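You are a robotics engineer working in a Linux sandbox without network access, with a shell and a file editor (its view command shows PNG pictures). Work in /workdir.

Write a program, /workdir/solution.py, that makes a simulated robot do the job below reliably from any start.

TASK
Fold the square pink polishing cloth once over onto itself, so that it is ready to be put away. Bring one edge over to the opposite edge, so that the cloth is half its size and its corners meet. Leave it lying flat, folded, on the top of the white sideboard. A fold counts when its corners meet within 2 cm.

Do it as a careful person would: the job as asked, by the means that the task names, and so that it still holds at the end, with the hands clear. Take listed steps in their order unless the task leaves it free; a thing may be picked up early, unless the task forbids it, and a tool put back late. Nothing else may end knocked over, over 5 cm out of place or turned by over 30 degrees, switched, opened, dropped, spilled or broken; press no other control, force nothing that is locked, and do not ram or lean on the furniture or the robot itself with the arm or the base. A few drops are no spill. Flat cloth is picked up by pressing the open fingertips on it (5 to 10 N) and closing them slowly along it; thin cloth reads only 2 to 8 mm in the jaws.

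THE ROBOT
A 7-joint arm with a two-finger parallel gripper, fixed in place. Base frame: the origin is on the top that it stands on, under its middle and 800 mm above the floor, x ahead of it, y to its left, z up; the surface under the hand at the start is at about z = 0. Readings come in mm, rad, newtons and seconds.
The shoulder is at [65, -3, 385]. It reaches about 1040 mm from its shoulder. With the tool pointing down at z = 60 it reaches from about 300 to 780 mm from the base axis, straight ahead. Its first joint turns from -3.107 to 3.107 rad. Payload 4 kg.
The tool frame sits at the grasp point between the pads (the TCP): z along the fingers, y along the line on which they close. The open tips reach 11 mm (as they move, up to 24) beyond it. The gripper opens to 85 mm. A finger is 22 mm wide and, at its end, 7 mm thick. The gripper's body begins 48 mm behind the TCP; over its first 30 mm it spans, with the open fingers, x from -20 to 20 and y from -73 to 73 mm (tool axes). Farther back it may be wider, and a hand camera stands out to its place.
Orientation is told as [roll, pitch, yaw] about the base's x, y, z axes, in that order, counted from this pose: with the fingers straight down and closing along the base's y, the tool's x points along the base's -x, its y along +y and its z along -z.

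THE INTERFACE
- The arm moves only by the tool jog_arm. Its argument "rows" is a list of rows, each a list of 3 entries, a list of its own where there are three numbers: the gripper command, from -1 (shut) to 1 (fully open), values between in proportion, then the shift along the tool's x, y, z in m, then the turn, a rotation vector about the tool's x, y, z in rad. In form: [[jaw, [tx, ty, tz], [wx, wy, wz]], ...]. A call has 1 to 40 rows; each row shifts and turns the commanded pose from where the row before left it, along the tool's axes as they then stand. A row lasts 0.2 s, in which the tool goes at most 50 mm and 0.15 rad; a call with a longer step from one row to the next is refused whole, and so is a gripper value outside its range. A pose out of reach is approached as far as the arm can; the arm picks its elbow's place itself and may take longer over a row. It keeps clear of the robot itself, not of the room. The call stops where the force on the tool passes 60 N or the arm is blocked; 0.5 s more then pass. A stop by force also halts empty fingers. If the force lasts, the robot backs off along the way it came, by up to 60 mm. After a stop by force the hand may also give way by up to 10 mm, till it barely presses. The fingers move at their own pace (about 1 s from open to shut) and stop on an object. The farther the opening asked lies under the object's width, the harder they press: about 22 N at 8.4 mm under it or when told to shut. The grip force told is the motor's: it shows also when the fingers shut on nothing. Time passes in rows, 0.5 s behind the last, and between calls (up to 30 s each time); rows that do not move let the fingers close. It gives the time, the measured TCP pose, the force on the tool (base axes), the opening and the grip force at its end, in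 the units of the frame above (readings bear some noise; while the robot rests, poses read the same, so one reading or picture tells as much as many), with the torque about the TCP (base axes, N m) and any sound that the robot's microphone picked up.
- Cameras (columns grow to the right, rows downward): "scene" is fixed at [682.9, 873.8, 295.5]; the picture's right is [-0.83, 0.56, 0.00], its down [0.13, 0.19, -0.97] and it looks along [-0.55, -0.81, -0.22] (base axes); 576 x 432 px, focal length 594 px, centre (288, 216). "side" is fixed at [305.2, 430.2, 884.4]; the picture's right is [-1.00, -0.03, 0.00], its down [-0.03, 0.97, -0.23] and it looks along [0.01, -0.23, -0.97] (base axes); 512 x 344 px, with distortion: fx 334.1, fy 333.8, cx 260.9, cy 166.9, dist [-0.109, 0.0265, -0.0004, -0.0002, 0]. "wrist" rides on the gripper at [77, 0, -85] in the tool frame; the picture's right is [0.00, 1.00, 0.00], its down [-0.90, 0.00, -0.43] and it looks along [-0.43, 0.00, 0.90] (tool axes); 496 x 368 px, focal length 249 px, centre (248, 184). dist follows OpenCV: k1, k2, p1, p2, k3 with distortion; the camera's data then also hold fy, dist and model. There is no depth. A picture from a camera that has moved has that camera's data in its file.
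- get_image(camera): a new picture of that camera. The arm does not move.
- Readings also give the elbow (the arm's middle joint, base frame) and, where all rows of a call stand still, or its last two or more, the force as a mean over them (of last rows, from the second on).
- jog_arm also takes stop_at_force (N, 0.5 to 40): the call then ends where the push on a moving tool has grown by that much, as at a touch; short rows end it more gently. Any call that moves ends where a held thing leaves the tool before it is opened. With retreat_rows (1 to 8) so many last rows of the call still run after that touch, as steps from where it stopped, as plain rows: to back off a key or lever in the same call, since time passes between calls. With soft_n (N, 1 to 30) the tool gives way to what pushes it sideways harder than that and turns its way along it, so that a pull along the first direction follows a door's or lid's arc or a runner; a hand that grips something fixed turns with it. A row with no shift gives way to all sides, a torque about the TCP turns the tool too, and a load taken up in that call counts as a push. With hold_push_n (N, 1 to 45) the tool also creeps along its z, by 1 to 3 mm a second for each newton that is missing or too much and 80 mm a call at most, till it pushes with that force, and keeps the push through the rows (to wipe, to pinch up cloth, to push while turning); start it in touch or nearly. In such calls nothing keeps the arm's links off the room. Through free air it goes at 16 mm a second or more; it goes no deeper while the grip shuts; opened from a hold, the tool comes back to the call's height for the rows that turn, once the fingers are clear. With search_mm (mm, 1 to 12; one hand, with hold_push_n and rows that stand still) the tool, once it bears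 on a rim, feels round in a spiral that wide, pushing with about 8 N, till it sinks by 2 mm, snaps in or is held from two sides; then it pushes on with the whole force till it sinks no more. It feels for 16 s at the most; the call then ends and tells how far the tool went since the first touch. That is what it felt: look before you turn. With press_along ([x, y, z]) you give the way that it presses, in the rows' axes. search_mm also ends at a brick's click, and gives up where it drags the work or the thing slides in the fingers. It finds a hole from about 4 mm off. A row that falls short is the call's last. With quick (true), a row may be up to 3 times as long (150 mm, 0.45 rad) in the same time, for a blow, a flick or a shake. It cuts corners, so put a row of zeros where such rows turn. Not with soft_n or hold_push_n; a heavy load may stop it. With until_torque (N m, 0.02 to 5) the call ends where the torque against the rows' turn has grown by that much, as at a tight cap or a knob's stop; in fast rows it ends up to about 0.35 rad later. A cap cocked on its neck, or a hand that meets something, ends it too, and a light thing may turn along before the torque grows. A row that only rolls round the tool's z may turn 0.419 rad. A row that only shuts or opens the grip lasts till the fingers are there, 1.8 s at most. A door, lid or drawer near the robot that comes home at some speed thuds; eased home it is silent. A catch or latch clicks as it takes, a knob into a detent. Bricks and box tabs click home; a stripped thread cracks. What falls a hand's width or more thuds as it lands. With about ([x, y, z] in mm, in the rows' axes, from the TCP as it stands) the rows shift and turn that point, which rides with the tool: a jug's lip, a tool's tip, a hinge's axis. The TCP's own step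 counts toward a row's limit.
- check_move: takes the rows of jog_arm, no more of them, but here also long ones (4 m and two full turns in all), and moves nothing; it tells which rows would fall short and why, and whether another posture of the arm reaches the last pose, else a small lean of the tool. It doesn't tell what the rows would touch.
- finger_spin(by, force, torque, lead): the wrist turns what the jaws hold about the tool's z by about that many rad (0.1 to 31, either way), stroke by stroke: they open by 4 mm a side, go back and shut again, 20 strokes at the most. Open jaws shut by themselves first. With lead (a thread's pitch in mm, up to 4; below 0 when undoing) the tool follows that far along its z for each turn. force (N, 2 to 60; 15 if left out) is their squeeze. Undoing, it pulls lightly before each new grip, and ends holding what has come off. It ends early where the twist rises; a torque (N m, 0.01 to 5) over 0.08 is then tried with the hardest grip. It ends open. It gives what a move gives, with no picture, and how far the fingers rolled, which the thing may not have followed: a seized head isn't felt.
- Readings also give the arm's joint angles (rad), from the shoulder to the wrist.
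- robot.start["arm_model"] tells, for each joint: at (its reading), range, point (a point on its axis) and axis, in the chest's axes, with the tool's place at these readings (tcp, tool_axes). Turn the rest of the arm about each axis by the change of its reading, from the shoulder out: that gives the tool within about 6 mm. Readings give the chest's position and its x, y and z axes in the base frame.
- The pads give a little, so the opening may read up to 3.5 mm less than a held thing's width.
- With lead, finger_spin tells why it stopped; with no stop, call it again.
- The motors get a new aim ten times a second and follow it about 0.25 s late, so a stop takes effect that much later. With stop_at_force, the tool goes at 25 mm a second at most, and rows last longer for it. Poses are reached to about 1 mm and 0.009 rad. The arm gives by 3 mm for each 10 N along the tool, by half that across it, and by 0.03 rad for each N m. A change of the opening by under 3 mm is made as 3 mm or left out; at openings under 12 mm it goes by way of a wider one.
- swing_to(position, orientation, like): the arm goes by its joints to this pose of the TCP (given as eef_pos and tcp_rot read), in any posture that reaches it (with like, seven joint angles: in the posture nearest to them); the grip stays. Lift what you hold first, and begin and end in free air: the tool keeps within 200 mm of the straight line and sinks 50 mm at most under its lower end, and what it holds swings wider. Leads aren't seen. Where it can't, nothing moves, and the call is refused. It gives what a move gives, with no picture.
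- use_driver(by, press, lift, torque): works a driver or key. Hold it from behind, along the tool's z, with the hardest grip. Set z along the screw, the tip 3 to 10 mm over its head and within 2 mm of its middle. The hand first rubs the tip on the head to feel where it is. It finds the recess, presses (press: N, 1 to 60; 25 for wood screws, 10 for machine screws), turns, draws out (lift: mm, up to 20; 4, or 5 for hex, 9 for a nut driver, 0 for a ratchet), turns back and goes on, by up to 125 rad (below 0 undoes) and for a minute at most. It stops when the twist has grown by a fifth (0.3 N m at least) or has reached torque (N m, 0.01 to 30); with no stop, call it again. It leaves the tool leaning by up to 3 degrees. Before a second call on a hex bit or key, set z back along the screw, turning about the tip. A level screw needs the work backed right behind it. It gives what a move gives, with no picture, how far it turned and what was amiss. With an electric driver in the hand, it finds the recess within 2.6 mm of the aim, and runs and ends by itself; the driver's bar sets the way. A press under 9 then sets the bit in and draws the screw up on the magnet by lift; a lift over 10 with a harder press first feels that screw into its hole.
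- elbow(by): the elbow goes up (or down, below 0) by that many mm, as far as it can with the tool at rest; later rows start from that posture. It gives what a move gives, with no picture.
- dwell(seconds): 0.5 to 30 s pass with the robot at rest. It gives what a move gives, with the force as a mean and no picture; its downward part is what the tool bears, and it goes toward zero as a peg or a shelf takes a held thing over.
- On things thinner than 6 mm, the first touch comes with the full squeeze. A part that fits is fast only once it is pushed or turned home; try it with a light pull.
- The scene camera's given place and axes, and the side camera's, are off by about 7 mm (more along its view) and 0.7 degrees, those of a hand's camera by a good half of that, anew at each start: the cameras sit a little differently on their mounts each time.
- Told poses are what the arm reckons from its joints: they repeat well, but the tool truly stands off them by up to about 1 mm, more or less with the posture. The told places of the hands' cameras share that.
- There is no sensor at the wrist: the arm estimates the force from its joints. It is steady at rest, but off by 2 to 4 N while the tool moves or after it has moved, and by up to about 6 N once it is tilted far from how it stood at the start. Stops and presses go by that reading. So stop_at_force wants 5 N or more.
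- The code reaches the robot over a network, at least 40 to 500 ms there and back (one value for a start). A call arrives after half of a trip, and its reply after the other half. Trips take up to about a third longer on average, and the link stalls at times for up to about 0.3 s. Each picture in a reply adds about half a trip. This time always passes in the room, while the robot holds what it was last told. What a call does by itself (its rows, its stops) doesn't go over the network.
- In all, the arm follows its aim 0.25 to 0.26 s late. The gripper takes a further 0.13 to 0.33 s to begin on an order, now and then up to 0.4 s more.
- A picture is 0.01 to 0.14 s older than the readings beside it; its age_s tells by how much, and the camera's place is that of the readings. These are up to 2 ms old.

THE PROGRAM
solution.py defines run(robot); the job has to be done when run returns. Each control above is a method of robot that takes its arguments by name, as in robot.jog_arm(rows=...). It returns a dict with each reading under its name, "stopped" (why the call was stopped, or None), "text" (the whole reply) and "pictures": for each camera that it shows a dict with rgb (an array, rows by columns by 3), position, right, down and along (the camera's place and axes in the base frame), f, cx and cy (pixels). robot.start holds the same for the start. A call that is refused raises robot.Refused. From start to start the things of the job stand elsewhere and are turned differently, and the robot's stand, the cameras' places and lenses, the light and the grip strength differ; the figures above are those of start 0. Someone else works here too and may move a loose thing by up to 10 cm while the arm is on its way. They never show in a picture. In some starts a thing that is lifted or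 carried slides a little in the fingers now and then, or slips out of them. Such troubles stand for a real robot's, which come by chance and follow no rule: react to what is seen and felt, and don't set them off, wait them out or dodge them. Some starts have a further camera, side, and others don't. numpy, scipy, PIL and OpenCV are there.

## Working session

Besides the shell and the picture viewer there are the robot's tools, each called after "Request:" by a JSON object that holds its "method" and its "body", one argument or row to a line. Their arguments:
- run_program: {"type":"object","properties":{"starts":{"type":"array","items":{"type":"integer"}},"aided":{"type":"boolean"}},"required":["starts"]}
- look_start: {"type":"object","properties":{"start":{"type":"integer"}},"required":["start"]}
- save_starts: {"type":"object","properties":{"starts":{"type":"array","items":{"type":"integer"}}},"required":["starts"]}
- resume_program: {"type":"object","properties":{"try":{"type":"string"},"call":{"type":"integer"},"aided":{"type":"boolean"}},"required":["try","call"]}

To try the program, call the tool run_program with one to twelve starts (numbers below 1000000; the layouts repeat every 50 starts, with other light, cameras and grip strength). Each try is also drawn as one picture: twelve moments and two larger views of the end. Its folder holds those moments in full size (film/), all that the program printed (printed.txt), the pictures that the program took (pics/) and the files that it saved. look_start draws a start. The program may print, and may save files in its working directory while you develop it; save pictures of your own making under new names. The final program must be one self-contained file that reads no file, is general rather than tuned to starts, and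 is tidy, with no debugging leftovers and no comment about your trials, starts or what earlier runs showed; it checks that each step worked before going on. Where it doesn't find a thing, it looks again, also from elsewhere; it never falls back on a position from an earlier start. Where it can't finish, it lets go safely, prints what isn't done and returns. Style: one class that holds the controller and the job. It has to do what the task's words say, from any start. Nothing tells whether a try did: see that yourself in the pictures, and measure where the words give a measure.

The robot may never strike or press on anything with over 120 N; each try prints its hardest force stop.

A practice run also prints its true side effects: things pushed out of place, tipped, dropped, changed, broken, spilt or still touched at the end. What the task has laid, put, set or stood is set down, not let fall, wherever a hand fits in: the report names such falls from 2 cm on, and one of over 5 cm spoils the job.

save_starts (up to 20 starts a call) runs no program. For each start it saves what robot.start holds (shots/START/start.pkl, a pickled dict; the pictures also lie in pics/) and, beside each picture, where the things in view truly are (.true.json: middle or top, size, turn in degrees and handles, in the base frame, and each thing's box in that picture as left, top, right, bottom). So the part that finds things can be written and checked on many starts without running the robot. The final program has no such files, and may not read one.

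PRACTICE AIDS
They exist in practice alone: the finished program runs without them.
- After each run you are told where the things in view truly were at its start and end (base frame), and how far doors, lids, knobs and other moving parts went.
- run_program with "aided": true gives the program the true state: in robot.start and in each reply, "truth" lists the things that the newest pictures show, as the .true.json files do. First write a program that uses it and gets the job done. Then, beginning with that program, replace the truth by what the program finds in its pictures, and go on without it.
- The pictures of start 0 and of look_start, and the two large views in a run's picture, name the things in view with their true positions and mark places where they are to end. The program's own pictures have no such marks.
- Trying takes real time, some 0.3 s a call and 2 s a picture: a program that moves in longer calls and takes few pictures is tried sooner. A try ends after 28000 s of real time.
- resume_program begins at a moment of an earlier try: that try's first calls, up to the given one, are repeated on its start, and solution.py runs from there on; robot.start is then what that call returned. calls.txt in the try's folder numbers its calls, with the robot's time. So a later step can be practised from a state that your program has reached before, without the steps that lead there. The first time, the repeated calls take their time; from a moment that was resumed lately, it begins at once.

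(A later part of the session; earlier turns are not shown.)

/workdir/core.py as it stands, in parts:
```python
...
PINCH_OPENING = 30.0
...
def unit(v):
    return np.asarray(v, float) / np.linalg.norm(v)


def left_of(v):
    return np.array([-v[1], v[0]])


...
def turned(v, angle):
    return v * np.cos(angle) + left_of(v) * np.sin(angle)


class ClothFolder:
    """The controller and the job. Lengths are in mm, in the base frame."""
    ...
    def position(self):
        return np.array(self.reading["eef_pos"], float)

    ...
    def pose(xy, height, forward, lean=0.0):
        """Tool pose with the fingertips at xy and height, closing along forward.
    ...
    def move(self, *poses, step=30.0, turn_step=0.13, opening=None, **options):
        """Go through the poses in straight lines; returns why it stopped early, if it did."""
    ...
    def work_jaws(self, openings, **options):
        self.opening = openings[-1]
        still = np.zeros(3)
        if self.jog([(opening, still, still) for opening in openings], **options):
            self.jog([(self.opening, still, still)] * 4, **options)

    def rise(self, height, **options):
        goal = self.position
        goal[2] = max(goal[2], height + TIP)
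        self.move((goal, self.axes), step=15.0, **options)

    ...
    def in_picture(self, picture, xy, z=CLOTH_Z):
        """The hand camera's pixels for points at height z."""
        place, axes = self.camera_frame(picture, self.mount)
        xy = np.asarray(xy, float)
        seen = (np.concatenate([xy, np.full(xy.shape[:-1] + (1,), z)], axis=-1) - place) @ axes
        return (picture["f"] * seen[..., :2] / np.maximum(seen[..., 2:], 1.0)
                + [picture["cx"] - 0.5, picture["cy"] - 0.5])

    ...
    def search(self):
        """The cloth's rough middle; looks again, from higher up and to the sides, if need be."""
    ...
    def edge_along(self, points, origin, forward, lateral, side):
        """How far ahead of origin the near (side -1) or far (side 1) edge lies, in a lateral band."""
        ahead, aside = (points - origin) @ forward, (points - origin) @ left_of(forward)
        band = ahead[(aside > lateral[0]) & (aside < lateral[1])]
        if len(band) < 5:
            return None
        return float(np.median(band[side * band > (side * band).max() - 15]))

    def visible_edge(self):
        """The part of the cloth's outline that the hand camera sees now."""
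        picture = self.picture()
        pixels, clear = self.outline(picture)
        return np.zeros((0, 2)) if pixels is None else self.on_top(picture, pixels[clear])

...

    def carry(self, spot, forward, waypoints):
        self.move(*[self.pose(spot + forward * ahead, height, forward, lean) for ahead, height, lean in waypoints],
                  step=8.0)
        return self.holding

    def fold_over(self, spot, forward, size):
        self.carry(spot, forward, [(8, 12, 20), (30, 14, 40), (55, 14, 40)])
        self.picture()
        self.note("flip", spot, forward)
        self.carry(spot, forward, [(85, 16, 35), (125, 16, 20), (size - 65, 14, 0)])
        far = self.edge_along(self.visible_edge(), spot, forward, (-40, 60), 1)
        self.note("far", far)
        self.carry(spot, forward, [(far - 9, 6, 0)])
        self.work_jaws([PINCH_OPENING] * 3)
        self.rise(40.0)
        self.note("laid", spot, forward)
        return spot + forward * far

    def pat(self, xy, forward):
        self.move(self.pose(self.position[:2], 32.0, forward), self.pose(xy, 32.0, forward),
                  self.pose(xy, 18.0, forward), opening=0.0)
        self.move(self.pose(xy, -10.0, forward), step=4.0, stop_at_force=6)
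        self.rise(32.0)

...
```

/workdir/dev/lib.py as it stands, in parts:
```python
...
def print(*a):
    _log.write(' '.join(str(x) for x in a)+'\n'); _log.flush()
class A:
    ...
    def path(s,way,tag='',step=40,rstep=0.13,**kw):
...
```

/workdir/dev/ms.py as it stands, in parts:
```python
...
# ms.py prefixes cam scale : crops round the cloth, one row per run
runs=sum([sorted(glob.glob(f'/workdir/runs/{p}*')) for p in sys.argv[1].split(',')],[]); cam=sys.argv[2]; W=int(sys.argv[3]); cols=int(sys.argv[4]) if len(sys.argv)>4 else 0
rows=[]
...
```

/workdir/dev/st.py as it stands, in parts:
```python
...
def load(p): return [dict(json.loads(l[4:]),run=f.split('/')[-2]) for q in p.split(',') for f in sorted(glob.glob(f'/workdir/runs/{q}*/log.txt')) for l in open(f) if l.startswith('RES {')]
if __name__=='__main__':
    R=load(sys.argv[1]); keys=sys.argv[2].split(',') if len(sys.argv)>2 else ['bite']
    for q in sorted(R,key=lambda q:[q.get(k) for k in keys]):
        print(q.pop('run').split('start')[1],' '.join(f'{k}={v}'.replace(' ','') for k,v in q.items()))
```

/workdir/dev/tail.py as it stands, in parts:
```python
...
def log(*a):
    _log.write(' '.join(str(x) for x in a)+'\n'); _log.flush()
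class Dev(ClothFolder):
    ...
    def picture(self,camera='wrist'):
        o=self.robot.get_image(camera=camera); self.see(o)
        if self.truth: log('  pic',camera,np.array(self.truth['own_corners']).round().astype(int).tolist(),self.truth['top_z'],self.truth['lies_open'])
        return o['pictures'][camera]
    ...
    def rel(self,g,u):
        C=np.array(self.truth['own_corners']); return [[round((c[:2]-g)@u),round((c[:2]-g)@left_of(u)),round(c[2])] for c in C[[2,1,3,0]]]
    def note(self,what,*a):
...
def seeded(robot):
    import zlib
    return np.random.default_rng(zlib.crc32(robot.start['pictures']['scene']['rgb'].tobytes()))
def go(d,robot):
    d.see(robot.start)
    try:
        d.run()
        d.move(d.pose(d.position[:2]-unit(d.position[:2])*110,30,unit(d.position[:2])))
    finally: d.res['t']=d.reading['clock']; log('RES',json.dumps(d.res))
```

View /workdir/pics/m.png

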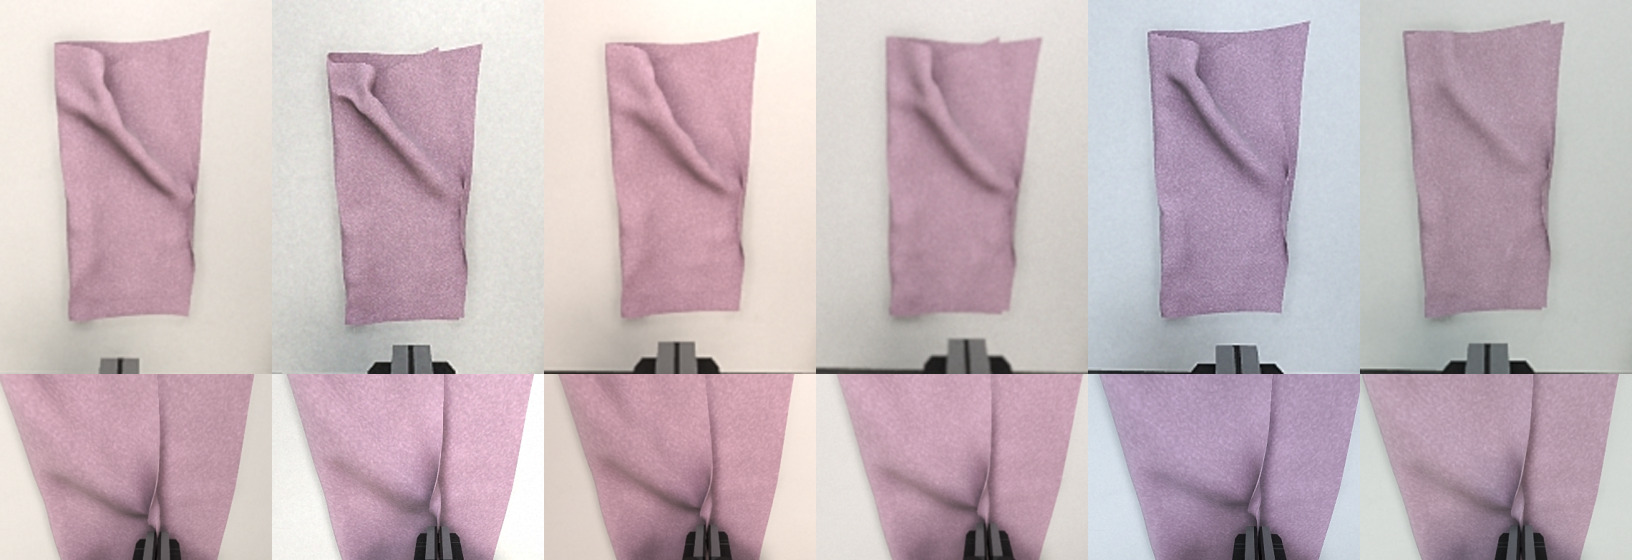

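```bash
cd /workdir && python3 - <<'E'
import glob,re,json,numpy as np
for r in sorted(glob.glob('runs/02[56]_*')):
    L=open(r+'/log.txt').read().split('\n')
    i=[k for k,l in enumerate(L) if l.startswith('NOTE far')][0]
    g,u=[np.array(json.loads(x)) for x in re.findall(r'\[[^\]]*\]',[l for l in L if l.startswith('NOTE pinch')][0])]; u/=np.linalg.norm(u); v=np.array([-u[1],u[0]])
    C=np.array(json.loads(re.search(r'\[\[.*\]\]',L[i-1]).group(0))); p=np.array(json.loads(re.search(r'\[[^\]]*\]',L[i-2]).group(0)))
    q=json.loads([l for l in L if l.startswith('RES')][0][4:])
    print(r[-9:],q['off'],q['bite'],[[round((c[:2]-p[:2])@u),round((c[:2]-p[:2])@v),c[2]] for c in C[[2,1,3,0]].tolist() for c in [np.array(c)]].__repr__().replace('np.int64','').replace('(','').replace(')',''),L[i-1].split()[-2],q['laid'])
E
python3 - <<'E'
import cv2,glob,numpy as np
ims=[]
for k in (56,59,60,52):
    fs=sorted(glob.glob(f'/workdir/runs/026_start{k}/film/*.png')); print([f.split('/')[-1] for f in fs][4:8])
    ims.append(np.hstack([cv2.resize(cv2.imread(f),(400,300)) for f in fs[4:8]]))
cv2.imwrite('/workdir/pics/m.png',np.vstack(ims))
E
```

```text
25_start0 -6.5 22.7 [[15, -108, 6], [13, 121, 5], [53, -112, 1], [54, 130, 1]] 22.0 [[2, 2], [-4, -3], 16.0, 0.51]
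25_start1 -8.9 22.5 [[15, -106, 7], [16, 122, 4], [54, -110, 1], [57, 132, 1]] 23.0 [[6, 2], [-2, -3], 14.0, 0.51]
5_start13 -6.0 21.0 [[15, -109, 8], [11, 121, 3], [54, -113, 1], [56, 129, 1]] 21.0 [[4, 3], [-8, -2], 18.0, 0.51]
5_start14 -8.8 23.6 [[15, -106, 5], [13, 123, 5], [55, -109, 1], [55, 132, 1]] 22.0 [[2, 2], [-4, -4], 15.0, 0.51]
5_start16 -7.4 21.5 [[17, -106, 5], [13, 122, 3], [55, -112, 1], [58, 130, 1]] 23.0 [[3, 3], [-4, -3], 16.0, 0.51]
5_start17 -7.8 23.5 [[15, -108, 8], [11, 120, 5], [54, -111, 1], [54, 132, 1]] 22.0 [[3, 1], [-18, -6], 26.0, 0.51]
5_start18 -8.1 22.5 [[18, -106, 6], [13, 122, 4], [54, -111, 1], [55, 131, 1]] 22.0 [[3, 2], [-1, -3], 14.0, 0.51]
25_start7 -8.4 24.0 [[15, -107, 6], [13, 122, 4], [52, -111, 1], [54, 130, 1]] 23.0 [[3, 3], [-7, -1], 18.0, 0.51]
6_start52 -18.9 18.4 [[16, -97, 6], [1, 133, 3], [56, -100, 1], [57, 142, 1]] 24.0 [[3, 1], [-36, -10], 29.0, 0.5]
6_start53 -15.7 19.5 [[15, -99, 9], [3, 130, 3], [55, -104, 1], [55, 138, 1]] 22.0 [[3, 5], [-34, -5], 28.0, 0.5]
6_start54 -14.8 22.6 [[15, -100, 8], [11, 129, 3], [54, -103, 1], [54, 139, 1]] 22.0 [[2, 1], [-16, -5], 26.0, 0.51]
6_start55 -17.3 20.4 [[18, -97, 6], [6, 131, 3], [55, -104, 1], [57, 137, 1]] 23.0 [[2, 4], [-21, -1], 25.0, 0.51]
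6_start56 -19.4 21.7 [[17, -95, 7], [-3, 134, 3], [53, -100, 1], [54, 142, 1]] 25.0 [[2, 2], [-45, -8], 27.0, 0.5]
6_start58 -6.5 20.1 [[15, -108, 6], [15, 122, 5], [56, -110, 1], [56, 131, 1]] 21.0 [[2, 2], [-1, -3], 14.0, 0.51]
6_start59 -16.7 20.8 [[20, -96, 5], [2, 132, 3], [55, -104, 1], [58, 137, 1]] 22.0 [[5, 5], [-34, -3], 28.0, 0.51]
6_start60 -15.1 17.9 [[18, -100, 6], [8, 128, 3], [59, -104, 1], [57, 138, 1]] 21.0 [[-2, 0], [-31, -8], 29.0, 0.5]
6_start61 -13.7 23.0 [[15, -103, 5], [11, 127, 4], [51, -108, 1], [54, 135, 1]] 22.0 [[2, 3], [-15, -1], 23.0, 0.51]
6_start62 -6.4 22.4 [[14, -110, 6], [14, 119, 4], [57, -112, 1], [56, 130, 1]] 22.0 [[1, 1], [-16, -5], 26.0, 0.51]
6_start65 -19.7 23.4 [[18, -95, 6], [6, 135, 3], [51, -101, 1], [53, 140, 1]] 22.0 [[4, 3], [-33, -4], 29.0, 0.5]
6_start69 -8.8 19.7 [[16, -104, 5], [10, 124, 3], [53, -110, 1], [56, 132, 1]] 21.0 [[4, 4], [-21, -2], 26.0, 0.5]
['04_48s.png', '05_54s.png', '06_59s.png', '07_65s.png']
['04_46s.png', '05_52s.png', '06_59s.png', '07_64s.png']
['04_47s.png', '05_53s.png', '06_59s.png', '07_65s.png']
['04_39s.png', '05_52s.png', '06_58s.png', '07_69s.png']
```

```bash
cd /workdir && grep -h "gap" runs/014_start9/log.txt runs/013_start7/log.txt | cut -c1-170; tail -12 runs/013_start7/solution.py; for k in 52 53 56 59 60 65; do grep -c . runs/026_start$k/calls.txt; done; sed -n 14,23p runs/026_start59/calls.txt
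```

```text
    {'nw': [109, -116, 4], 'nf': [91, 120, 2], 'fw': [107, -121, 1], 'ff': [112, 120, 1]} top 24.0 open 0.51 gap 5 21
    {'nw': [105, -45, 4], 'nf': [207, 170, 2], 'fw': [98, -51, 1], 'ff': [219, 159, 1]} top 14.0 open 0.52 gap 9 16
    {'nw': [105, -43, 4], 'nf': [210, 170, 2], 'fw': [98, -48, 1], 'ff': [222, 159, 1]} top 14.0 open 0.52 gap 8 16
    {'nw': [101, -42, 4], 'nf': [209, 169, 2], 'fw': [95, -47, 1], 'ff': [221, 159, 1]} top 14.0 open 0.52 gap 8 16
    {'nw': [101, -42, 4], 'nf': [209, 169, 2], 'fw': [95, -47, 1], 'ff': [221, 159, 1]} top 14.0 open 0.52 gap 8 16
    {'nw': [111, -118, 4], 'nf': [31, 69, 3], 'fw': [108, -119, 1], 'ff': [110, 123, 1]} top 17.0 open 0.51 gap 3 95
    {'nw': [111, -118, 4], 'nf': [38, 64, 2], 'fw': [108, -119, 1], 'ff': [110, 123, 1]} top 16.0 open 0.51 gap 3 92
    {'nw': [111, -118, 4], 'nf': [40, 63, 2], 'fw': [108, -119, 1], 'ff': [110, 123, 1]} top 16.0 open 0.51 gap 3 91
    {'nw': [111, -118, 4], 'nf': [44, 61, 2], 'fw': [108, -119, 1], 'ff': [110, 123, 1]} top 17.0 open 0.51 gap 3 90
    {'nw': [111, -118, 3], 'nf': [44, 61, 2], 'fw': [108, -119, 1], 'ff': [110, 123, 1]} top 16.0 open 0.51 gap 3 90
        m0=(s.cor('nf')+s.cor('nw'))/2-s.bulge*u; g=m0+u*(bite-W/2)+v*off
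        s.pinch(g,rot2(u,np.radians(yaw)),W,**kw); return g,u
def run(robot):
    a=B(robot); a.u=unit([1,1]); a.v=unit([-1,1]); a.idx=dict(nw=2,nf=1,fw=3,ff=0); u=a.u
    a.c=(a.p[:2]-a.u*50-a.v*60); a.pic('wrist'); look=P(a.p,200)
    def sweep(p0,p1,h,W=0):
        a.path([(P(a.W(*p0),70),down(u),J(W)),(P(a.W(*p0),TIP+h+10),None)]); a.go(P(a.W(*p0),TIP+h),step=5); a.go(P(a.W(*p1),TIP+h),step=10,tag='sweep')
        a.path([(P(a.p,70),None),(look,None)]); a.pic('wrist','scene')
    sweep((30,30),(115,120),8)
    sweep((30,30),(115,120),6)
    sweep((40,60),(125,100),5.5)
    sweep((60,0),(130,0),5.5)
43
43
43
45
43
45
14 33.0 s jog_arm
15 33.1 s get_image
16 39.1 s jog_arm
17 42.1 s jog_arm
18 42.3 s get_image
19 46.0 s jog_arm
20 46.1 s get_image
21 48.3 s jog_arm
22 50.6 s jog_arm
23 51.9 s jog_arm
```

```bash
cd /workdir && cat > dev/rs.py <<'E'
#!/usr/bin/env python3
# rs.py run body-file 'python assignments' : builds a solution for resuming
import sys,re,json
run,body=sys.argv[1:3]; extra=sys.argv[3] if len(sys.argv)>3 else ''
L=open(f'/workdir/runs/{run}/log.txt').read().split('\n')
g,u=[json.loads(x) for x in re.findall(r'\[[^\]]*\]',[l for l in L if l.startswith('NOTE pinch')][-1])]
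m=json.loads(re.search(r'\[.*\]',[l for l in L if l.startswith('calib')][-1]).group(0))
off=json.loads([l for l in L if l.startswith('RES')][0][4:]).get('A0',-8)
s=open('/workdir/core.py').read()+open('/workdir/dev/tail.py').read()+f'''
PINCH_ASIDE={off}
def restore(robot,holding=True):
    d=Dev(robot); d.mount=np.array({m}); d.g=np.array({g}); d.u=unit(turned(np.array([0,1.]),robot.start['tcp_rot'][2])) if abs(robot.start['tcp_rot'][2]+.77)<.03 else unit({u})
    if holding: d.opening=0.0
    return d
def show(d,tag):
    d.picture(); r=np.array(d.rel(d.g,d.u)); log('RES',tag,(r[:2,:2]-r[2:,:2]).tolist(),r[:2,2].tolist(),d.truth['top_z'],d.truth['lies_open'],'far',r[2:,:2].tolist())
{extra}
'''+open('/workdir/dev/'+body).read()
open('/workdir/solution.py','w').write(s)
E
cat > dev/f2.py <<'E'
def run(robot):
    d=restore(robot); g,u=d.g,d.u; v=left_of(u)
    d.move(*[d.pose(g+u*s+v*l,h,turned(u,np.radians(y)),lean) for s,l,h,lean,y in WAY],step=STEP)
    d.work_jaws([30]*3); d.rise(40); show(d,str(WAY)+str(STEP))
    d.move(d.pose(g+u*60,30,u))
E
python3 dev/rs.py 026_start56 f2.py 'WAY=[(85,0,16,35,0),(125,0,22,20,0),(175,0,28,0,0),(200,0,22,0,0),(216,0,6,0,0)];STEP=8'
```

```text
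(no output)
```

Request:
{"method": "resume_program", "body": {
  "try": "026_start56",
  "call": 15,
  "aided": true
}}

```text
start 56: the program ran to its end; ended at 55 s after 5 calls; force stops 0; side effects: none; picture: runs/027_start56/film.png
truly, at the start (base frame, mm): polishing cloth middle [439.0, 309.0, 1.0], its own corners [[431.0, 484.0, 1.0], [268.0, 309.0, 1.0], [443.0, 143.0, 1.0], [606.0, 317.0, 1.0]], 100% lying open; sideboard top top [406.0, 301.0, 0.0], turned -135.0 degrees
truly, at the end (base frame, mm): polishing cloth middle [474.0, 343.0, 4.0], its own corners [[424.0, 474.0, 1.0], [407.0, 447.0, 3.0], [598.0, 310.0, 4.0], [598.0, 307.0, 1.0]], 50% lying open; sideboard top top [406.0, 301.0, 0.0], turned -135.0 degrees; top sideboard drawer middle [359.0, 348.0, -170.0], slid to 0.0 (shut 0.0, open 308.0); bottom right findings cabinet drawer middle [700.0, 438.0, 29.0], slid to 0.0 (shut 0.0, open 125.0); third right findings cabinet drawer middle [700.0, 438.0, 102.0], slid to 0.0 (shut 0.0, open 125.0); second right findings cabinet drawer middle [700.0, 438.0, 175.0], slid to 0.0 (shut 0.0, open 125.0); top right findings cabinet drawer middle [700.0, 438.0, 248.0], slid to 0.0 (shut 0.0, open 125.0); bottom third findings cabinet drawer middle [768.0, 507.0, 29.0], slid to 0.0 (shut 0.0, open 125.0); third third findings cabinet drawer middle [768.0, 507.0, 102.0], slid to 0.0 (shut 0.0, open 125.0)
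truly, parts that move: top right findings cabinet drawer slides from 0 (shut) to 125 (open) mm: 0 at the start, 0 to 0 on the way, 0 at the end; second right findings cabinet drawer slides from 0 (shut) to 125 (open) mm: 0 at the start, 0 to 0 on the way, 0 at the end; third right findings cabinet drawer slides from 0 (shut) to 125 (open) mm: 0 at the start, 0 to 0 on the way, 0 at the end; bottom right findings cabinet drawer slides from 0 (shut) to 125 (open) mm: 0 at the start, 0 to 0 on the way, 0 at the end; third third findings cabinet drawer slides from 0 (shut) to 125 (open) mm: 0 at the start, 0 to 0 on the way, 0 at the end; top sideboard drawer slides from 0 (shut) to 308 (open) mm: 0 at the start, 0 to 0 on the way, 0 at the end; bottom third findings cabinet drawer slides from 0 (shut) to 125 (open) mm: 0 at the start, 0 to 0 on the way, 0 at the end; middle sideboard drawer slides from 0 (shut) to 308 (open) mm: 0 at the start, 0 to 0 on the way, 0 at the end
```

```bash
cd /workdir && grep -h RES runs/027*/log.txt; python3 dev/rs.py 026_start56 f2.py 'WAY=[(85,0,16,35,0),(125,0,16,20,-15),(175,0,14,0,-25),(205,0,8,0,-25),(216,0,6,0,0)];STEP=8'
```

```text
RES [(85, 0, 16, 35, 0), (125, 0, 22, 20, 0), (175, 0, 28, 0, 0), (200, 0, 22, 0, 0), (216, 0, 6, 0, 0)]8 [[2, 2], [-32, -6]] [4, 3] 27.0 0.5 far [[227, -100], [228, 141]]
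```

Request:
{"method": "resume_program", "body": {
  "try": "026_start56",
  "call": 15,
  "aided": true
}}

```text
start 56: the program ran to its end; ended at 55 s after 5 calls; force stops 0; side effects: none; picture: runs/028_start56/film.png
truly, at the start (base frame, mm): polishing cloth middle [439.0, 309.0, 1.0], its own corners [[431.0, 484.0, 1.0], [268.0, 309.0, 1.0], [443.0, 143.0, 1.0], [606.0, 317.0, 1.0]], 100% lying open; sideboard top top [406.0, 301.0, 0.0], turned -135.0 degrees
truly, at the end (base frame, mm): polishing cloth middle [474.0, 344.0, 4.0], its own corners [[424.0, 474.0, 1.0], [408.0, 449.0, 3.0], [598.0, 310.0, 4.0], [598.0, 307.0, 1.0]], 50% lying open; sideboard top top [406.0, 301.0, 0.0], turned -135.0 degrees; top sideboard drawer middle [359.0, 348.0, -170.0], slid to 0.0 (shut 0.0, open 308.0); bottom right findings cabinet drawer middle [700.0, 438.0, 29.0], slid to 0.0 (shut 0.0, open 125.0); third right findings cabinet drawer middle [700.0, 438.0, 102.0], slid to 0.0 (shut 0.0, open 125.0); second right findings cabinet drawer middle [700.0, 438.0, 175.0], slid to 0.0 (shut 0.0, open 125.0); top right findings cabinet drawer middle [700.0, 438.0, 248.0], slid to 0.0 (shut 0.0, open 125.0); bottom third findings cabinet drawer middle [768.0, 507.0, 29.0], slid to 0.0 (shut 0.0, open 125.0); third third findings cabinet drawer middle [768.0, 507.0, 102.0], slid to 0.0 (shut 0.0, open 125.0)
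truly, parts that move: top sideboard drawer slides from 0 (shut) to 308 (open) mm: 0 at the start, 0 to 0 on the way, 0 at the end; bottom right findings cabinet drawer slides from 0 (shut) to 125 (open) mm: 0 at the start, 0 to 0 on the way, 0 at the end; third right findings cabinet drawer slides from 0 (shut) to 125 (open) mm: 0 at the start, 0 to 0 on the way, 0 at the end; second right findings cabinet drawer slides from 0 (shut) to 125 (open) mm: 0 at the start, 0 to 0 on the way, 0 at the end; top right findings cabinet drawer slides from 0 (shut) to 125 (open) mm: 0 at the start, 0 to 0 on the way, 0 at the end; bottom third findings cabinet drawer slides from 0 (shut) to 125 (open) mm: 0 at the start, 0 to 0 on the way, 0 at the end; third third findings cabinet drawer slides from 0 (shut) to 125 (open) mm: 0 at the start, 0 to 0 on the way, 0 at the end
```

```bash
cd /workdir && python3 dev/rs.py 026_start56 f2.py 'WAY=[(85,0,16,35,0),(125,0,16,20,0),(175,0,14,0,0),(216,0,6,0,0)];STEP=2'
```

```text
(no output)
```

Request:
{"method": "resume_program", "body": {
  "try": "026_start56",
  "call": 15,
  "aided": true
}}

```text
start 56: the program ran to its end; ended at 67 s after 6 calls; force stops 0; side effects: none; picture: runs/029_start56/film.png
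truly, at the start (base frame, mm): polishing cloth middle [439.0, 309.0, 1.0], its own corners [[431.0, 484.0, 1.0], [268.0, 309.0, 1.0], [443.0, 143.0, 1.0], [606.0, 317.0, 1.0]], 100% lying open; sideboard top top [406.0, 301.0, 0.0], turned -135.0 degrees
truly, at the end (base frame, mm): polishing cloth middle [474.0, 344.0, 4.0], its own corners [[424.0, 474.0, 1.0], [407.0, 449.0, 3.0], [599.0, 311.0, 4.0], [598.0, 307.0, 1.0]], 50% lying open; sideboard top top [406.0, 301.0, 0.0], turned -135.0 degrees; top sideboard drawer middle [359.0, 348.0, -170.0], slid to 0.0 (shut 0.0, open 308.0); bottom right findings cabinet drawer middle [700.0, 438.0, 29.0], slid to 0.0 (shut 0.0, open 125.0); third right findings cabinet drawer middle [700.0, 438.0, 102.0], slid to 0.0 (shut 0.0, open 125.0); second right findings cabinet drawer middle [700.0, 438.0, 175.0], slid to 0.0 (shut 0.0, open 125.0); top right findings cabinet drawer middle [700.0, 438.0, 248.0], slid to 0.0 (shut 0.0, open 125.0); bottom third findings cabinet drawer middle [768.0, 507.0, 29.0], slid to 0.0 (shut 0.0, open 125.0); third third findings cabinet drawer middle [768.0, 507.0, 102.0], slid to 0.0 (shut 0.0, open 125.0)
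truly, parts that move: top sideboard drawer slides from 0 (shut) to 308 (open) mm: 0 at the start, 0 to 0 on the way, 0 at the end; bottom right findings cabinet drawer slides from 0 (shut) to 125 (open) mm: 0 at the start, 0 to 0 on the way, 0 at the end; third right findings cabinet drawer slides from 0 (shut) to 125 (open) mm: 0 at the start, 0 to 0 on the way, 0 at the end; second right findings cabinet drawer slides from 0 (shut) to 125 (open) mm: 0 at the start, 0 to 0 on the way, 0 at the end; top right findings cabinet drawer slides from 0 (shut) to 125 (open) mm: 0 at the start, 0 to 0 on the way, 0 at the end; bottom third findings cabinet drawer slides from 0 (shut) to 125 (open) mm: 0 at the start, 0 to 0 on the way, 0 at the end; third third findings cabinet drawer slides from 0 (shut) to 125 (open) mm: 0 at the start, 0 to 0 on the way, 0 at the end
```

```bash
cd /workdir && python3 dev/rs.py 026_start56 f2.py 'WAY=[(85,0,22,35,0),(125,0,36,20,0),(165,0,44,0,0),(195,0,36,0,0),(210,0,20,0,0),(216,0,6,0,0)];STEP=8'
```

```text
(no output)
```

Request:
{"method": "resume_program", "body": {
  "try": "026_start56",
  "call": 15,
  "aided": true
}}

```text
start 56: the program ran to its end; ended at 55 s after 5 calls; force stops 0; side effects: none; picture: runs/030_start56/film.png
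truly, at the start (base frame, mm): polishing cloth middle [439.0, 309.0, 1.0], its own corners [[431.0, 484.0, 1.0], [268.0, 309.0, 1.0], [443.0, 143.0, 1.0], [606.0, 317.0, 1.0]], 100% lying open; sideboard top top [406.0, 301.0, 0.0], turned -135.0 degrees
truly, at the end (base frame, mm): polishing cloth middle [474.0, 344.0, 3.0], its own corners [[424.0, 474.0, 1.0], [413.0, 455.0, 3.0], [598.0, 310.0, 4.0], [598.0, 307.0, 1.0]], 50% lying open; sideboard top top [406.0, 301.0, 0.0], turned -135.0 degrees; top sideboard drawer middle [359.0, 348.0, -170.0], slid to 0.0 (shut 0.0, open 308.0); bottom right findings cabinet drawer middle [700.0, 438.0, 29.0], slid to 0.0 (shut 0.0, open 125.0); third right findings cabinet drawer middle [700.0, 438.0, 102.0], slid to 0.0 (shut 0.0, open 125.0); second right findings cabinet drawer middle [700.0, 438.0, 175.0], slid to 0.0 (shut 0.0, open 125.0); top right findings cabinet drawer middle [700.0, 438.0, 248.0], slid to 0.0 (shut 0.0, open 125.0); bottom third findings cabinet drawer middle [768.0, 507.0, 29.0], slid to 0.0 (shut 0.0, open 125.0); third third findings cabinet drawer middle [768.0, 507.0, 102.0], slid to 0.0 (shut 0.0, open 125.0)
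truly, parts that move: top sideboard drawer slides from 0 (shut) to 308 (open) mm: 0 at the start, 0 to 0 on the way, 0 at the end; bottom right findings cabinet drawer slides from 0 (shut) to 125 (open) mm: 0 at the start, 0 to 0 on the way, 0 at the end; third right findings cabinet drawer slides from 0 (shut) to 125 (open) mm: 0 at the start, 0 to 0 on the way, 0 at the end; second right findings cabinet drawer slides from 0 (shut) to 125 (open) mm: 0 at the start, 0 to 0 on the way, 0 at the end; top right findings cabinet drawer slides from 0 (shut) to 125 (open) mm: 0 at the start, 0 to 0 on the way, 0 at the end; bottom third findings cabinet drawer slides from 0 (shut) to 125 (open) mm: 0 at the start, 0 to 0 on the way, 0 at the end; third third findings cabinet drawer slides from 0 (shut) to 125 (open) mm: 0 at the start, 0 to 0 on the way, 0 at the end
```

```bash
cd /workdir && grep -h RES runs/02[89]*/log.txt runs/030*/log.txt
```

```text
RES [(85, 0, 16, 35, 0), (125, 0, 16, 20, -15), (175, 0, 14, 0, -25), (205, 0, 8, 0, -25), (216, 0, 6, 0, 0)]8 [[2, 2], [-30, -6]] [4, 3] 27.0 0.5 far [[227, -100], [228, 141]]
RES [(85, 0, 16, 35, 0), (125, 0, 16, 20, 0), (175, 0, 14, 0, 0), (216, 0, 6, 0, 0)]2 [[3, 2], [-30, -5]] [4, 3] 28.0 0.5 far [[227, -100], [228, 141]]
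RES [(85, 0, 22, 35, 0), (125, 0, 36, 20, 0), (165, 0, 44, 0, 0), (195, 0, 36, 0, 0), (210, 0, 20, 0, 0), (216, 0, 6, 0, 0)]8 [[2, 2], [-22, -5]] [4, 3] 25.0 0.5 far [[227, -100], [228, 141]]
```

```bash
cd /workdir && cat > dev/rect.py <<'E'
import sys,glob,re,json,cv2,numpy as np,os
sys.path.insert(0,'/workdir'); from core import *
def loadpic(f):
    p=json.load(open(f.replace('.png','.json'))); p['rgb']=cv2.imread(f)[...,::-1].copy(); return p
class R: start={'width':85}
def state(run,src=None):
    L=open(f'{src or run}/log.txt').read().split('\n'); f=ClothFolder(R())
    g,u=[np.array(json.loads(x)) for x in re.findall(r'\[[^\]]*\]',[l for l in L if l.startswith('NOTE pinch')][-1])]
    f.mount=np.array(json.loads(re.search(r'\[.*\]',[l for l in L if l.startswith('calib')][-1]).group(0))); return f,g,unit(u)
def rect(f,p,g,u,z,s0=80,s1=260,sc=1.5):
    S,Lt=np.meshgrid(np.arange(s0,s1,1/sc),np.arange(160,-130,-1/sc)); xy=g+S[...,None]*u+Lt[...,None]*left_of(u)
    im=cv2.remap(p['rgb'][...,::-1],f.in_picture(p,xy,z).astype(np.float32),None,cv2.INTER_CUBIC)
    for s in range(0,300,50):
        for l in range(-100,151,50): cv2.circle(im,(int((s-s0)*sc),int((160-l)*sc)),1,(255,0,0),-1)
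    return im
if __name__=='__main__':
    ims=[]
    for r in sum([sorted(glob.glob(f'/workdir/runs/{p}*')) for p in sys.argv[1].split(',')],[]):
        f,g,u=state(r,os.environ.get('SRC') and '/workdir/runs/'+os.environ['SRC']); fs=sorted(glob.glob(r+'/pics/*wrist.png'))
        for i in (sys.argv[2].split(',') if sys.argv[2]!='all' else range(len(fs))):
            im=rect(f,loadpic(fs[int(i)]),g,u,float(os.environ.get('Z',10)),int(os.environ.get('S0',80)),int(os.environ.get('S1',260)),float(os.environ.get('SC',1.5))); cv2.putText(im,r.split('/')[-1][9:]+'/'+fs[int(i)].split('/')[-1][:3],(3,12),0,0.42,(255,0,0),1); ims.append(im)
    cols=int(os.environ.get('COLS',6))
    while len(ims)%cols and len(ims)>cols: ims.append(ims[0]*0)
    cv2.imwrite('/workdir/pics/m.png',np.vstack([np.hstack(ims[i:i+cols]) for i in range(0,len(ims),cols)]))
E
cat > dev/f3.py <<'E'
def run(robot):
    d=restore(robot,False); g,u=d.g,d.u; v=left_of(u)
    for s,l,y in PATS:
        d.pat(g+u*s+v*l,turned(u,np.radians(y)))
        d.move(d.pose(g+u*165+v*40,170,u)); show(d,str((s,l,y)))
    d.move(d.pose(g+u*60,30,u))
E
python3 dev/rect.py 026_start52,026_start53,026_start56,026_start59,026_start65,025_start17 -1
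```

```text
(no output)
```

View /workdir/pics/m.png

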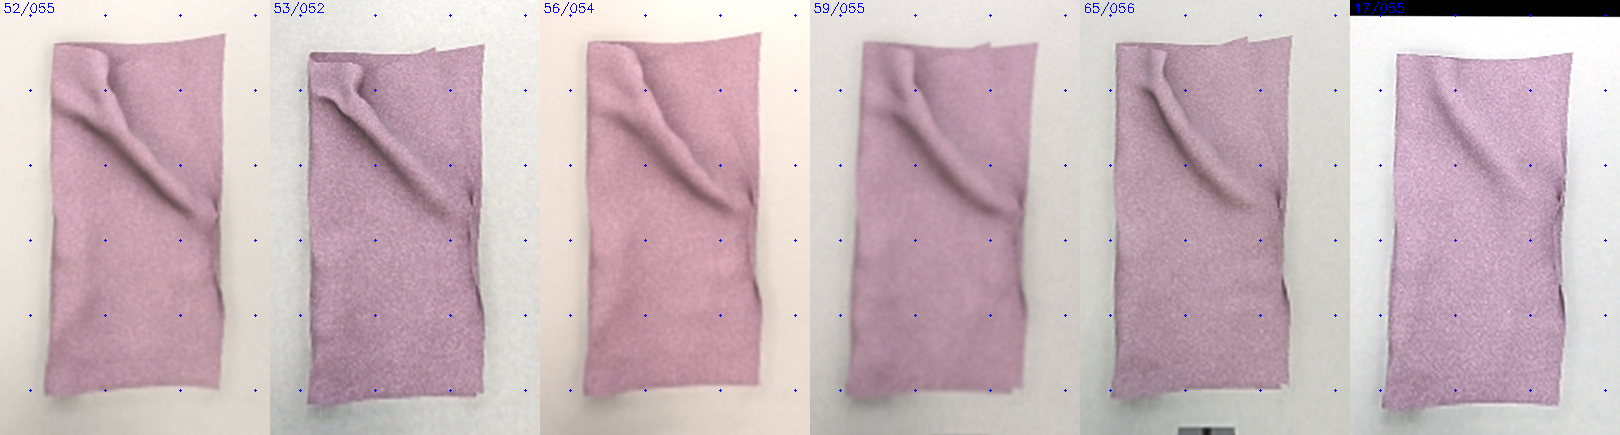

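```bash
cd /workdir && python3 dev/rs.py 026_start56 f3.py 'PATS=[(188,36,0),(165,58,0),(148,85,0),(138,115,0),(160,100,0),(165,125,0),(120,60,0),(120,110,0)]'
```

```text
(no output)
```

Request:
{"method": "resume_program", "body": {
  "try": "026_start56",
  "call": 21,
  "aided": true
}}

```text
start 56: the program ran to its end; ended at 122 s after 41 calls; force stops 0; side effects: none; picture: runs/031_start56/film.png
truly, at the start (base frame, mm): polishing cloth middle [439.0, 309.0, 1.0], its own corners [[431.0, 484.0, 1.0], [268.0, 309.0, 1.0], [443.0, 143.0, 1.0], [606.0, 317.0, 1.0]], 100% lying open; sideboard top top [406.0, 301.0, 0.0], turned -135.0 degrees
truly, at the end (base frame, mm): polishing cloth middle [475.0, 344.0, 2.0], its own corners [[428.0, 476.0, 1.0], [400.0, 436.0, 3.0], [598.0, 309.0, 4.0], [599.0, 306.0, 1.0]], 50% lying open; sideboard top top [406.0, 301.0, 0.0], turned -135.0 degrees; top sideboard drawer middle [359.0, 348.0, -170.0], slid to 0.0 (shut 0.0, open 308.0); bottom right findings cabinet drawer middle [700.0, 438.0, 29.0], slid to 0.0 (shut 0.0, open 125.0); third right findings cabinet drawer middle [700.0, 438.0, 102.0], slid to 0.0 (shut 0.0, open 125.0); second right findings cabinet drawer middle [700.0, 438.0, 175.0], slid to 0.0 (shut 0.0, open 125.0); top right findings cabinet drawer middle [700.0, 438.0, 248.0], slid to 0.0 (shut 0.0, open 125.0); bottom third findings cabinet drawer middle [768.0, 507.0, 29.0], slid to 0.0 (shut 0.0, open 125.0); third third findings cabinet drawer middle [768.0, 507.0, 102.0], slid to 0.0 (shut 0.0, open 125.0)
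truly, parts that move: top sideboard drawer slides from 0 (shut) to 308 (open) mm: 0 at the start, 0 to 0 on the way, 0 at the end; bottom right findings cabinet drawer slides from 0 (shut) to 125 (open) mm: 0 at the start, 0 to 0 on the way, 0 at the end; third right findings cabinet drawer slides from 0 (shut) to 125 (open) mm: 0 at the start, 0 to 0 on the way, 0 at the end; second right findings cabinet drawer slides from 0 (shut) to 125 (open) mm: 0 at the start, 0 to 0 on the way, 0 at the end; top right findings cabinet drawer slides from 0 (shut) to 125 (open) mm: 0 at the start, 0 to 0 on the way, 0 at the end; bottom third findings cabinet drawer slides from 0 (shut) to 125 (open) mm: 0 at the start, 0 to 0 on the way, 0 at the end; third third findings cabinet drawer slides from 0 (shut) to 125 (open) mm: 0 at the start, 0 to 0 on the way, 0 at the end
```

```bash
cd /workdir && grep -h RES runs/031*/log.txt; SRC=026_start56 SC=1.1 COLS=9 python3 dev/rect.py 031 all
```

```text
RES (188, 36, 0) [[2, 3], [-46, -8]] [4, 3] 25.0 0.51 far [[227, -101], [230, 140]]
RES (165, 58, 0) [[2, 2], [-47, -8]] [4, 3] 19.0 0.51 far [[227, -102], [231, 140]]
RES (148, 85, 0) [[2, 2], [-48, -7]] [4, 3] 14.0 0.51 far [[227, -102], [232, 139]]
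RES (138, 115, 0) [[2, 2], [-48, -7]] [4, 3] 14.0 0.51 far [[227, -102], [232, 139]]
RES (160, 100, 0) [[2, 2], [-48, -9]] [4, 3] 14.0 0.51 far [[227, -102], [231, 140]]
RES (165, 125, 0) [[2, 2], [-49, -8]] [4, 3] 14.0 0.51 far [[227, -102], [231, 140]]
RES (120, 60, 0) [[1, 3], [-48, -7]] [4, 3] 14.0 0.5 far [[227, -102], [232, 139]]
RES (120, 110, 0) [[1, 3], [-48, -7]] [4, 3] 14.0 0.5 far [[227, -102], [232, 139]]
```

View /workdir/pics/m.png

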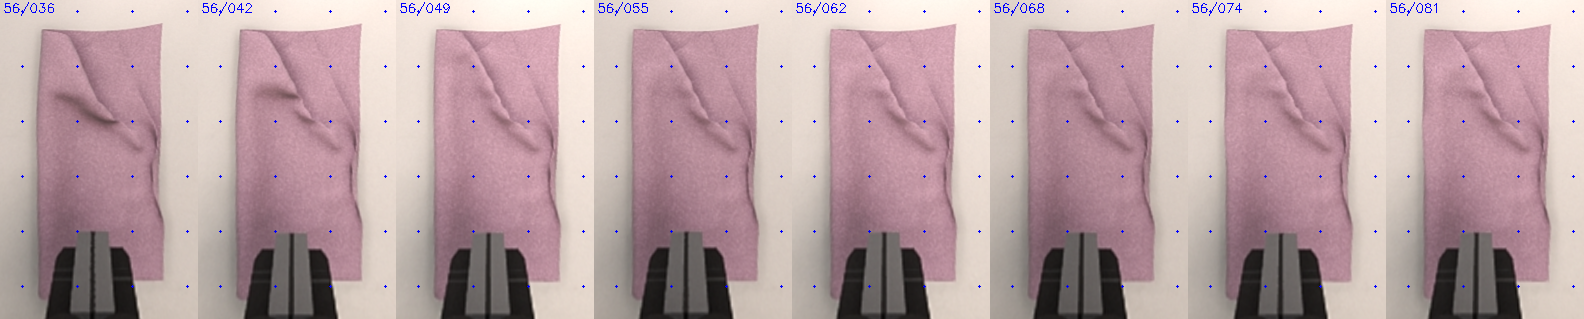

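```bash
cd /workdir && cat > dev/f2.py <<'E'
def run(robot):
    d=restore(robot); g,u=d.g,d.u; v=left_of(u)
    for way in WAY:
        d.move(*[d.pose(g+u*s+v*l,h,turned(u,np.radians(y)),lean) for s,l,h,lean,y in way],step=STEP); show(d,str(way))
    d.work_jaws([30]*3); d.rise(40); show(d,'free')
    d.move(d.pose(g+u*20,30,u,-25))
E
python3 dev/rs.py 026_start56 f2.py 'WAY=[[(85,0,22,35,0),(120,0,45,20,0),(155,0,62,0,0)],[(185,0,55,0,0)],[(205,0,35,0,0)],[(216,0,6,0,0)]];STEP=8'
```

```text
(no output)
```

Request:
{"method": "resume_program", "body": {
  "try": "026_start56",
  "call": 15,
  "aided": true
}}

```text
start 56: the program ran to its end; ended at 61 s after 12 calls; force stops 0; side effects: none; picture: runs/032_start56/film.png
truly, at the start (base frame, mm): polishing cloth middle [439.0, 309.0, 1.0], its own corners [[431.0, 484.0, 1.0], [268.0, 309.0, 1.0], [443.0, 143.0, 1.0], [606.0, 317.0, 1.0]], 100% lying open; sideboard top top [406.0, 301.0, 0.0], turned -135.0 degrees
truly, at the end (base frame, mm): polishing cloth middle [471.0, 343.0, 6.0], its own corners [[424.0, 474.0, 1.0], [428.0, 441.0, 2.0], [552.0, 302.0, 5.0], [598.0, 307.0, 1.0]], 49% lying open; sideboard top top [406.0, 301.0, 0.0], turned -135.0 degrees; top sideboard drawer middle [359.0, 348.0, -170.0], slid to 0.0 (shut 0.0, open 308.0); bottom right findings cabinet drawer middle [700.0, 438.0, 29.0], slid to 0.0 (shut 0.0, open 125.0); third right findings cabinet drawer middle [700.0, 438.0, 102.0], slid to 0.0 (shut 0.0, open 125.0); second right findings cabinet drawer middle [700.0, 438.0, 175.0], slid to 0.0 (shut 0.0, open 125.0); top right findings cabinet drawer middle [700.0, 438.0, 248.0], slid to 0.0 (shut 0.0, open 125.0)
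truly, parts that move: top sideboard drawer slides from 0 (shut) to 308 (open) mm: 0 at the start, 0 to 0 on the way, 0 at the end; bottom right findings cabinet drawer slides from 0 (shut) to 125 (open) mm: 0 at the start, 0 to 0 on the way, 0 at the end; third right findings cabinet drawer slides from 0 (shut) to 125 (open) mm: 0 at the start, 0 to 0 on the way, 0 at the end; second right findings cabinet drawer slides from 0 (shut) to 125 (open) mm: 0 at the start, 0 to 0 on the way, 0 at the end; top right findings cabinet drawer slides from 0 (shut) to 125 (open) mm: 0 at the start, 0 to 0 on the way, 0 at the end; bottom third findings cabinet drawer slides from 0 (shut) to 125 (open) mm: 0 at the start, 0 to 0 on the way, 0 at the end; third third findings cabinet drawer slides from 0 (shut) to 125 (open) mm: 0 at the start, 0 to 0 on the way, 0 at the end
```

```bash
cd /workdir && python3 dev/rs.py 026_start56 f2.py 'WAY=[[(85,0,20,35,0),(125,0,30,20,0),(175,0,36,0,0)],[(215,0,34,0,0)],[(232,0,24,0,0)],[(216,0,6,0,0)]];STEP=8'
```

```text
(no output)
```

Request:
{"method": "resume_program", "body": {
  "try": "026_start56",
  "call": 15,
  "aided": true
}}

```text
start 56: the program ran to its end; ended at 61 s after 12 calls; force stops 0; side effects: none; picture: runs/033_start56/film.png
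truly, at the start (base frame, mm): polishing cloth middle [439.0, 309.0, 1.0], its own corners [[431.0, 484.0, 1.0], [268.0, 309.0, 1.0], [443.0, 143.0, 1.0], [606.0, 317.0, 1.0]], 100% lying open; sideboard top top [406.0, 301.0, 0.0], turned -135.0 degrees
truly, at the end (base frame, mm): polishing cloth middle [478.0, 350.0, 4.0], its own corners [[422.0, 475.0, 1.0], [422.0, 462.0, 3.0], [606.0, 324.0, 2.0], [599.0, 310.0, 1.0]], 50% lying open; sideboard top top [406.0, 301.0, 0.0], turned -135.0 degrees; top sideboard drawer middle [359.0, 348.0, -170.0], slid to 0.0 (shut 0.0, open 308.0); bottom right findings cabinet drawer middle [700.0, 438.0, 29.0], slid to 0.0 (shut 0.0, open 125.0); third right findings cabinet drawer middle [700.0, 438.0, 102.0], slid to 0.0 (shut 0.0, open 125.0); second right findings cabinet drawer middle [700.0, 438.0, 175.0], slid to 0.0 (shut 0.0, open 125.0); top right findings cabinet drawer middle [700.0, 438.0, 248.0], slid to 0.0 (shut 0.0, open 125.0)
truly, parts that move: top sideboard drawer slides from 0 (shut) to 308 (open) mm: 0 at the start, 0 to 0 on the way, 0 at the end; bottom right findings cabinet drawer slides from 0 (shut) to 125 (open) mm: 0 at the start, 0 to 0 on the way, 0 at the end; third right findings cabinet drawer slides from 0 (shut) to 125 (open) mm: 0 at the start, 0 to 0 on the way, 0 at the end; second right findings cabinet drawer slides from 0 (shut) to 125 (open) mm: 0 at the start, 0 to 0 on the way, 0 at the end; top right findings cabinet drawer slides from 0 (shut) to 125 (open) mm: 0 at the start, 0 to 0 on the way, 0 at the end; bottom third findings cabinet drawer slides from 0 (shut) to 125 (open) mm: 0 at the start, 0 to 0 on the way, 0 at the end; third third findings cabinet drawer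 slides from 0 (shut) to 125 (open) mm: 0 at the start, 0 to 0 on the way, 0 at the end
```

```bash
cd /workdir && python3 dev/rs.py 026_start56 f2.py 'WAY=[[(85,3,20,35,0),(125,14,30,20,0),(175,22,36,0,0)],[(200,20,30,0,0)],[(212,10,18,0,0)],[(216,0,6,0,0)]];STEP=8'
```

```text
(no output)
```

Request:
{"method": "resume_program", "body": {
  "try": "026_start56",
  "call": 15,
  "aided": true
}}

```text
start 56: the program ran to its end; ended at 60 s after 12 calls; force stops 0; side effects: none; picture: runs/034_start56/film.png
truly, at the start (base frame, mm): polishing cloth middle [439.0, 309.0, 1.0], its own corners [[431.0, 484.0, 1.0], [268.0, 309.0, 1.0], [443.0, 143.0, 1.0], [606.0, 317.0, 1.0]], 100% lying open; sideboard top top [406.0, 301.0, 0.0], turned -135.0 degrees
truly, at the end (base frame, mm): polishing cloth middle [474.0, 346.0, 3.0], its own corners [[425.0, 474.0, 1.0], [425.0, 471.0, 2.0], [596.0, 313.0, 4.0], [599.0, 306.0, 1.0]], 50% lying open; sideboard top top [406.0, 301.0, 0.0], turned -135.0 degrees; top sideboard drawer middle [359.0, 348.0, -170.0], slid to 0.0 (shut 0.0, open 308.0); bottom right findings cabinet drawer middle [700.0, 438.0, 29.0], slid to 0.0 (shut 0.0, open 125.0); third right findings cabinet drawer middle [700.0, 438.0, 102.0], slid to 0.0 (shut 0.0, open 125.0); second right findings cabinet drawer middle [700.0, 438.0, 175.0], slid to 0.0 (shut 0.0, open 125.0); top right findings cabinet drawer middle [700.0, 438.0, 248.0], slid to 0.0 (shut 0.0, open 125.0)
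truly, parts that move: top sideboard drawer slides from 0 (shut) to 308 (open) mm: 0 at the start, 0 to 0 on the way, 0 at the end; bottom right findings cabinet drawer slides from 0 (shut) to 125 (open) mm: 0 at the start, 0 to 0 on the way, 0 at the end; third right findings cabinet drawer slides from 0 (shut) to 125 (open) mm: 0 at the start, 0 to 0 on the way, 0 at the end; second right findings cabinet drawer slides from 0 (shut) to 125 (open) mm: 0 at the start, 0 to 0 on the way, 0 at the end; top right findings cabinet drawer slides from 0 (shut) to 125 (open) mm: 0 at the start, 0 to 0 on the way, 0 at the end; bottom third findings cabinet drawer slides from 0 (shut) to 125 (open) mm: 0 at the start, 0 to 0 on the way, 0 at the end; third third findings cabinet drawer slides from 0 (shut) to 125 (open) mm: 0 at the start, 0 to 0 on the way, 0 at the end
```

```bash
cd /workdir && grep -h RES runs/03[234]*/log.txt
```

```text
RES [(85, 0, 22, 35, 0), (120, 0, 45, 20, 0), (155, 0, 62, 0, 0)] [[-46, 40], [-39, -36]] [5, 1] 71.0 0.58 far [[227, -100], [228, 141]]
RES [(185, 0, 55, 0, 0)] [[-34, 31], [-24, -31]] [2, 1] 62.0 0.53 far [[227, -100], [228, 141]]
RES [(205, 0, 35, 0, 0)] [[-35, 30], [-21, -27]] [3, 2] 43.0 0.5 far [[227, -100], [228, 141]]
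RES [(216, 0, 6, 0, 0)] [[-36, 30], [-22, -26]] [4, 2] 31.0 0.48 far [[227, -100], [228, 141]]
RES free [[-36, 30], [-22, -26]] [5, 2] 30.0 0.49 far [[227, -100], [228, 141]]
RES [(85, 0, 20, 35, 0), (125, 0, 30, 20, 0), (175, 0, 36, 0, 0)] [[-32, 16], [-38, -18]] [2, 2] 45.0 0.57 far [[227, -100], [228, 141]]
RES [(215, 0, 34, 0, 0)] [[10, 12], [-18, -14]] [5, 2] 40.0 0.49 far [[227, -100], [228, 141]]
RES [(232, 0, 24, 0, 0)] [[22, 8], [-13, -11]] [4, 3] 31.0 0.49 far [[227, -100], [228, 141]]
RES [(216, 0, 6, 0, 0)] [[14, 5], [-10, -9]] [7, 3] 26.0 0.49 far [[230, -99], [228, 142]]
RES free [[14, 5], [-9, -9]] [2, 3] 26.0 0.5 far [[230, -99], [227, 143]]
RES [(85, 3, 20, 35, 0), (125, 14, 30, 20, 0), (175, 22, 36, 0, 0)] [[-6, 49], [-58, 7]] [4, 2] 45.0 0.56 far [[227, -100], [228, 141]]
RES [(200, 20, 30, 0, 0)] [[11, 40], [-34, 8]] [3, 2] 37.0 0.53 far [[227, -100], [228, 141]]
RES [(212, 10, 18, 0, 0)] [[13, 21], [-13, 2]] [4, 3] 26.0 0.51 far [[227, -100], [228, 141]]
RES [(216, 0, 6, 0, 0)] [[5, 9], [-2, -5]] [4, 4] 15.0 0.5 far [[227, -102], [228, 140]]
RES free [[3, 7], [-2, -2]] [4, 2] 15.0 0.5 far [[227, -102], [228, 140]]
```

```bash
cd /workdir && python3 - <<'E'
s=open('core.py').read()
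a=s.index('    def carry(self'); b=s.index('    def pat(self')
s=s[:a]+'''    def carry(self, spot, forward, waypoints):
        """Take the pinched edge through (ahead, aside, height, lean) points; tells if it is still held."""
        self.move(*[self.pose(spot + ahead * forward + aside * left_of(forward), height, forward, lean)
                    for ahead, aside, height, lean in waypoints], step=8.0)
        return self.holding

    def fold_over(self, spot, forward, size):
        self.carry(spot, forward, [(8, 0, 12, 20), (30, 0, 14, 40), (55, 0, 14, 40)])
        self.picture()
        self.note("flip", spot, forward)
        D, H = DETOUR, CARRY_HEIGHT
        self.carry(spot, forward, [(85, 0.15 * D, 14 + 0.25 * (H - 14), 35), (125, 0.65 * D, 14 + 0.7 * (H - 14), 20), (size - 70, D, H, 0)])
        far = self.edge_along(self.visible_edge(), spot, forward, (-40, 60), 1)
        self.note("far", far)
        self.carry(spot, forward, [(far - 25, 0.9 * D, 0.83 * H, 0), (far - 13, 0.45 * D, 0.5 * H, 0), (far - 9, 0, 6, 0)])
        self.work_jaws([PINCH_OPENING] * 3)
        self.rise(40.0)
        self.note("laid", spot, forward)
        return spot + forward * far

'''+s[b:]
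s=s.replace('ROOM = ','DETOUR = 18.0\nCARRY_HEIGHT = 24.0\nROOM = ')
open('core.py','w').write(s)
t=open('dev/tail.py').read()
t=t.replace("d.move(d.pose(d.position[:2]-unit(d.position[:2])*110,30,unit(d.position[:2])))","d.move(d.pose(d.position[:2]-unit(d.position[:2])*110,30,unit(d.position[:2]),40))")
open('dev/tail.py','w').write(t)
E
cat > dev/f1.py <<'E'
def run(robot):
    global BITE,PINCH_ASIDE,DETOUR,CARRY_HEIGHT
    r=seeded(robot); U=lambda a,b:round(r.uniform(a,b),1)
    BITE=U(19,22.5); PINCH_ASIDE=U(-17,-6); DETOUR=U(10,24); CARRY_HEIGHT=U(16,32)
    d=Dev(robot); d.res.update(B0=BITE,A0=PINCH_ASIDE,D=DETOUR,H=CARRY_HEIGHT); go(d,robot)
E
cat core.py dev/tail.py dev/f1.py > solution.py
```

```text
(no output)
```

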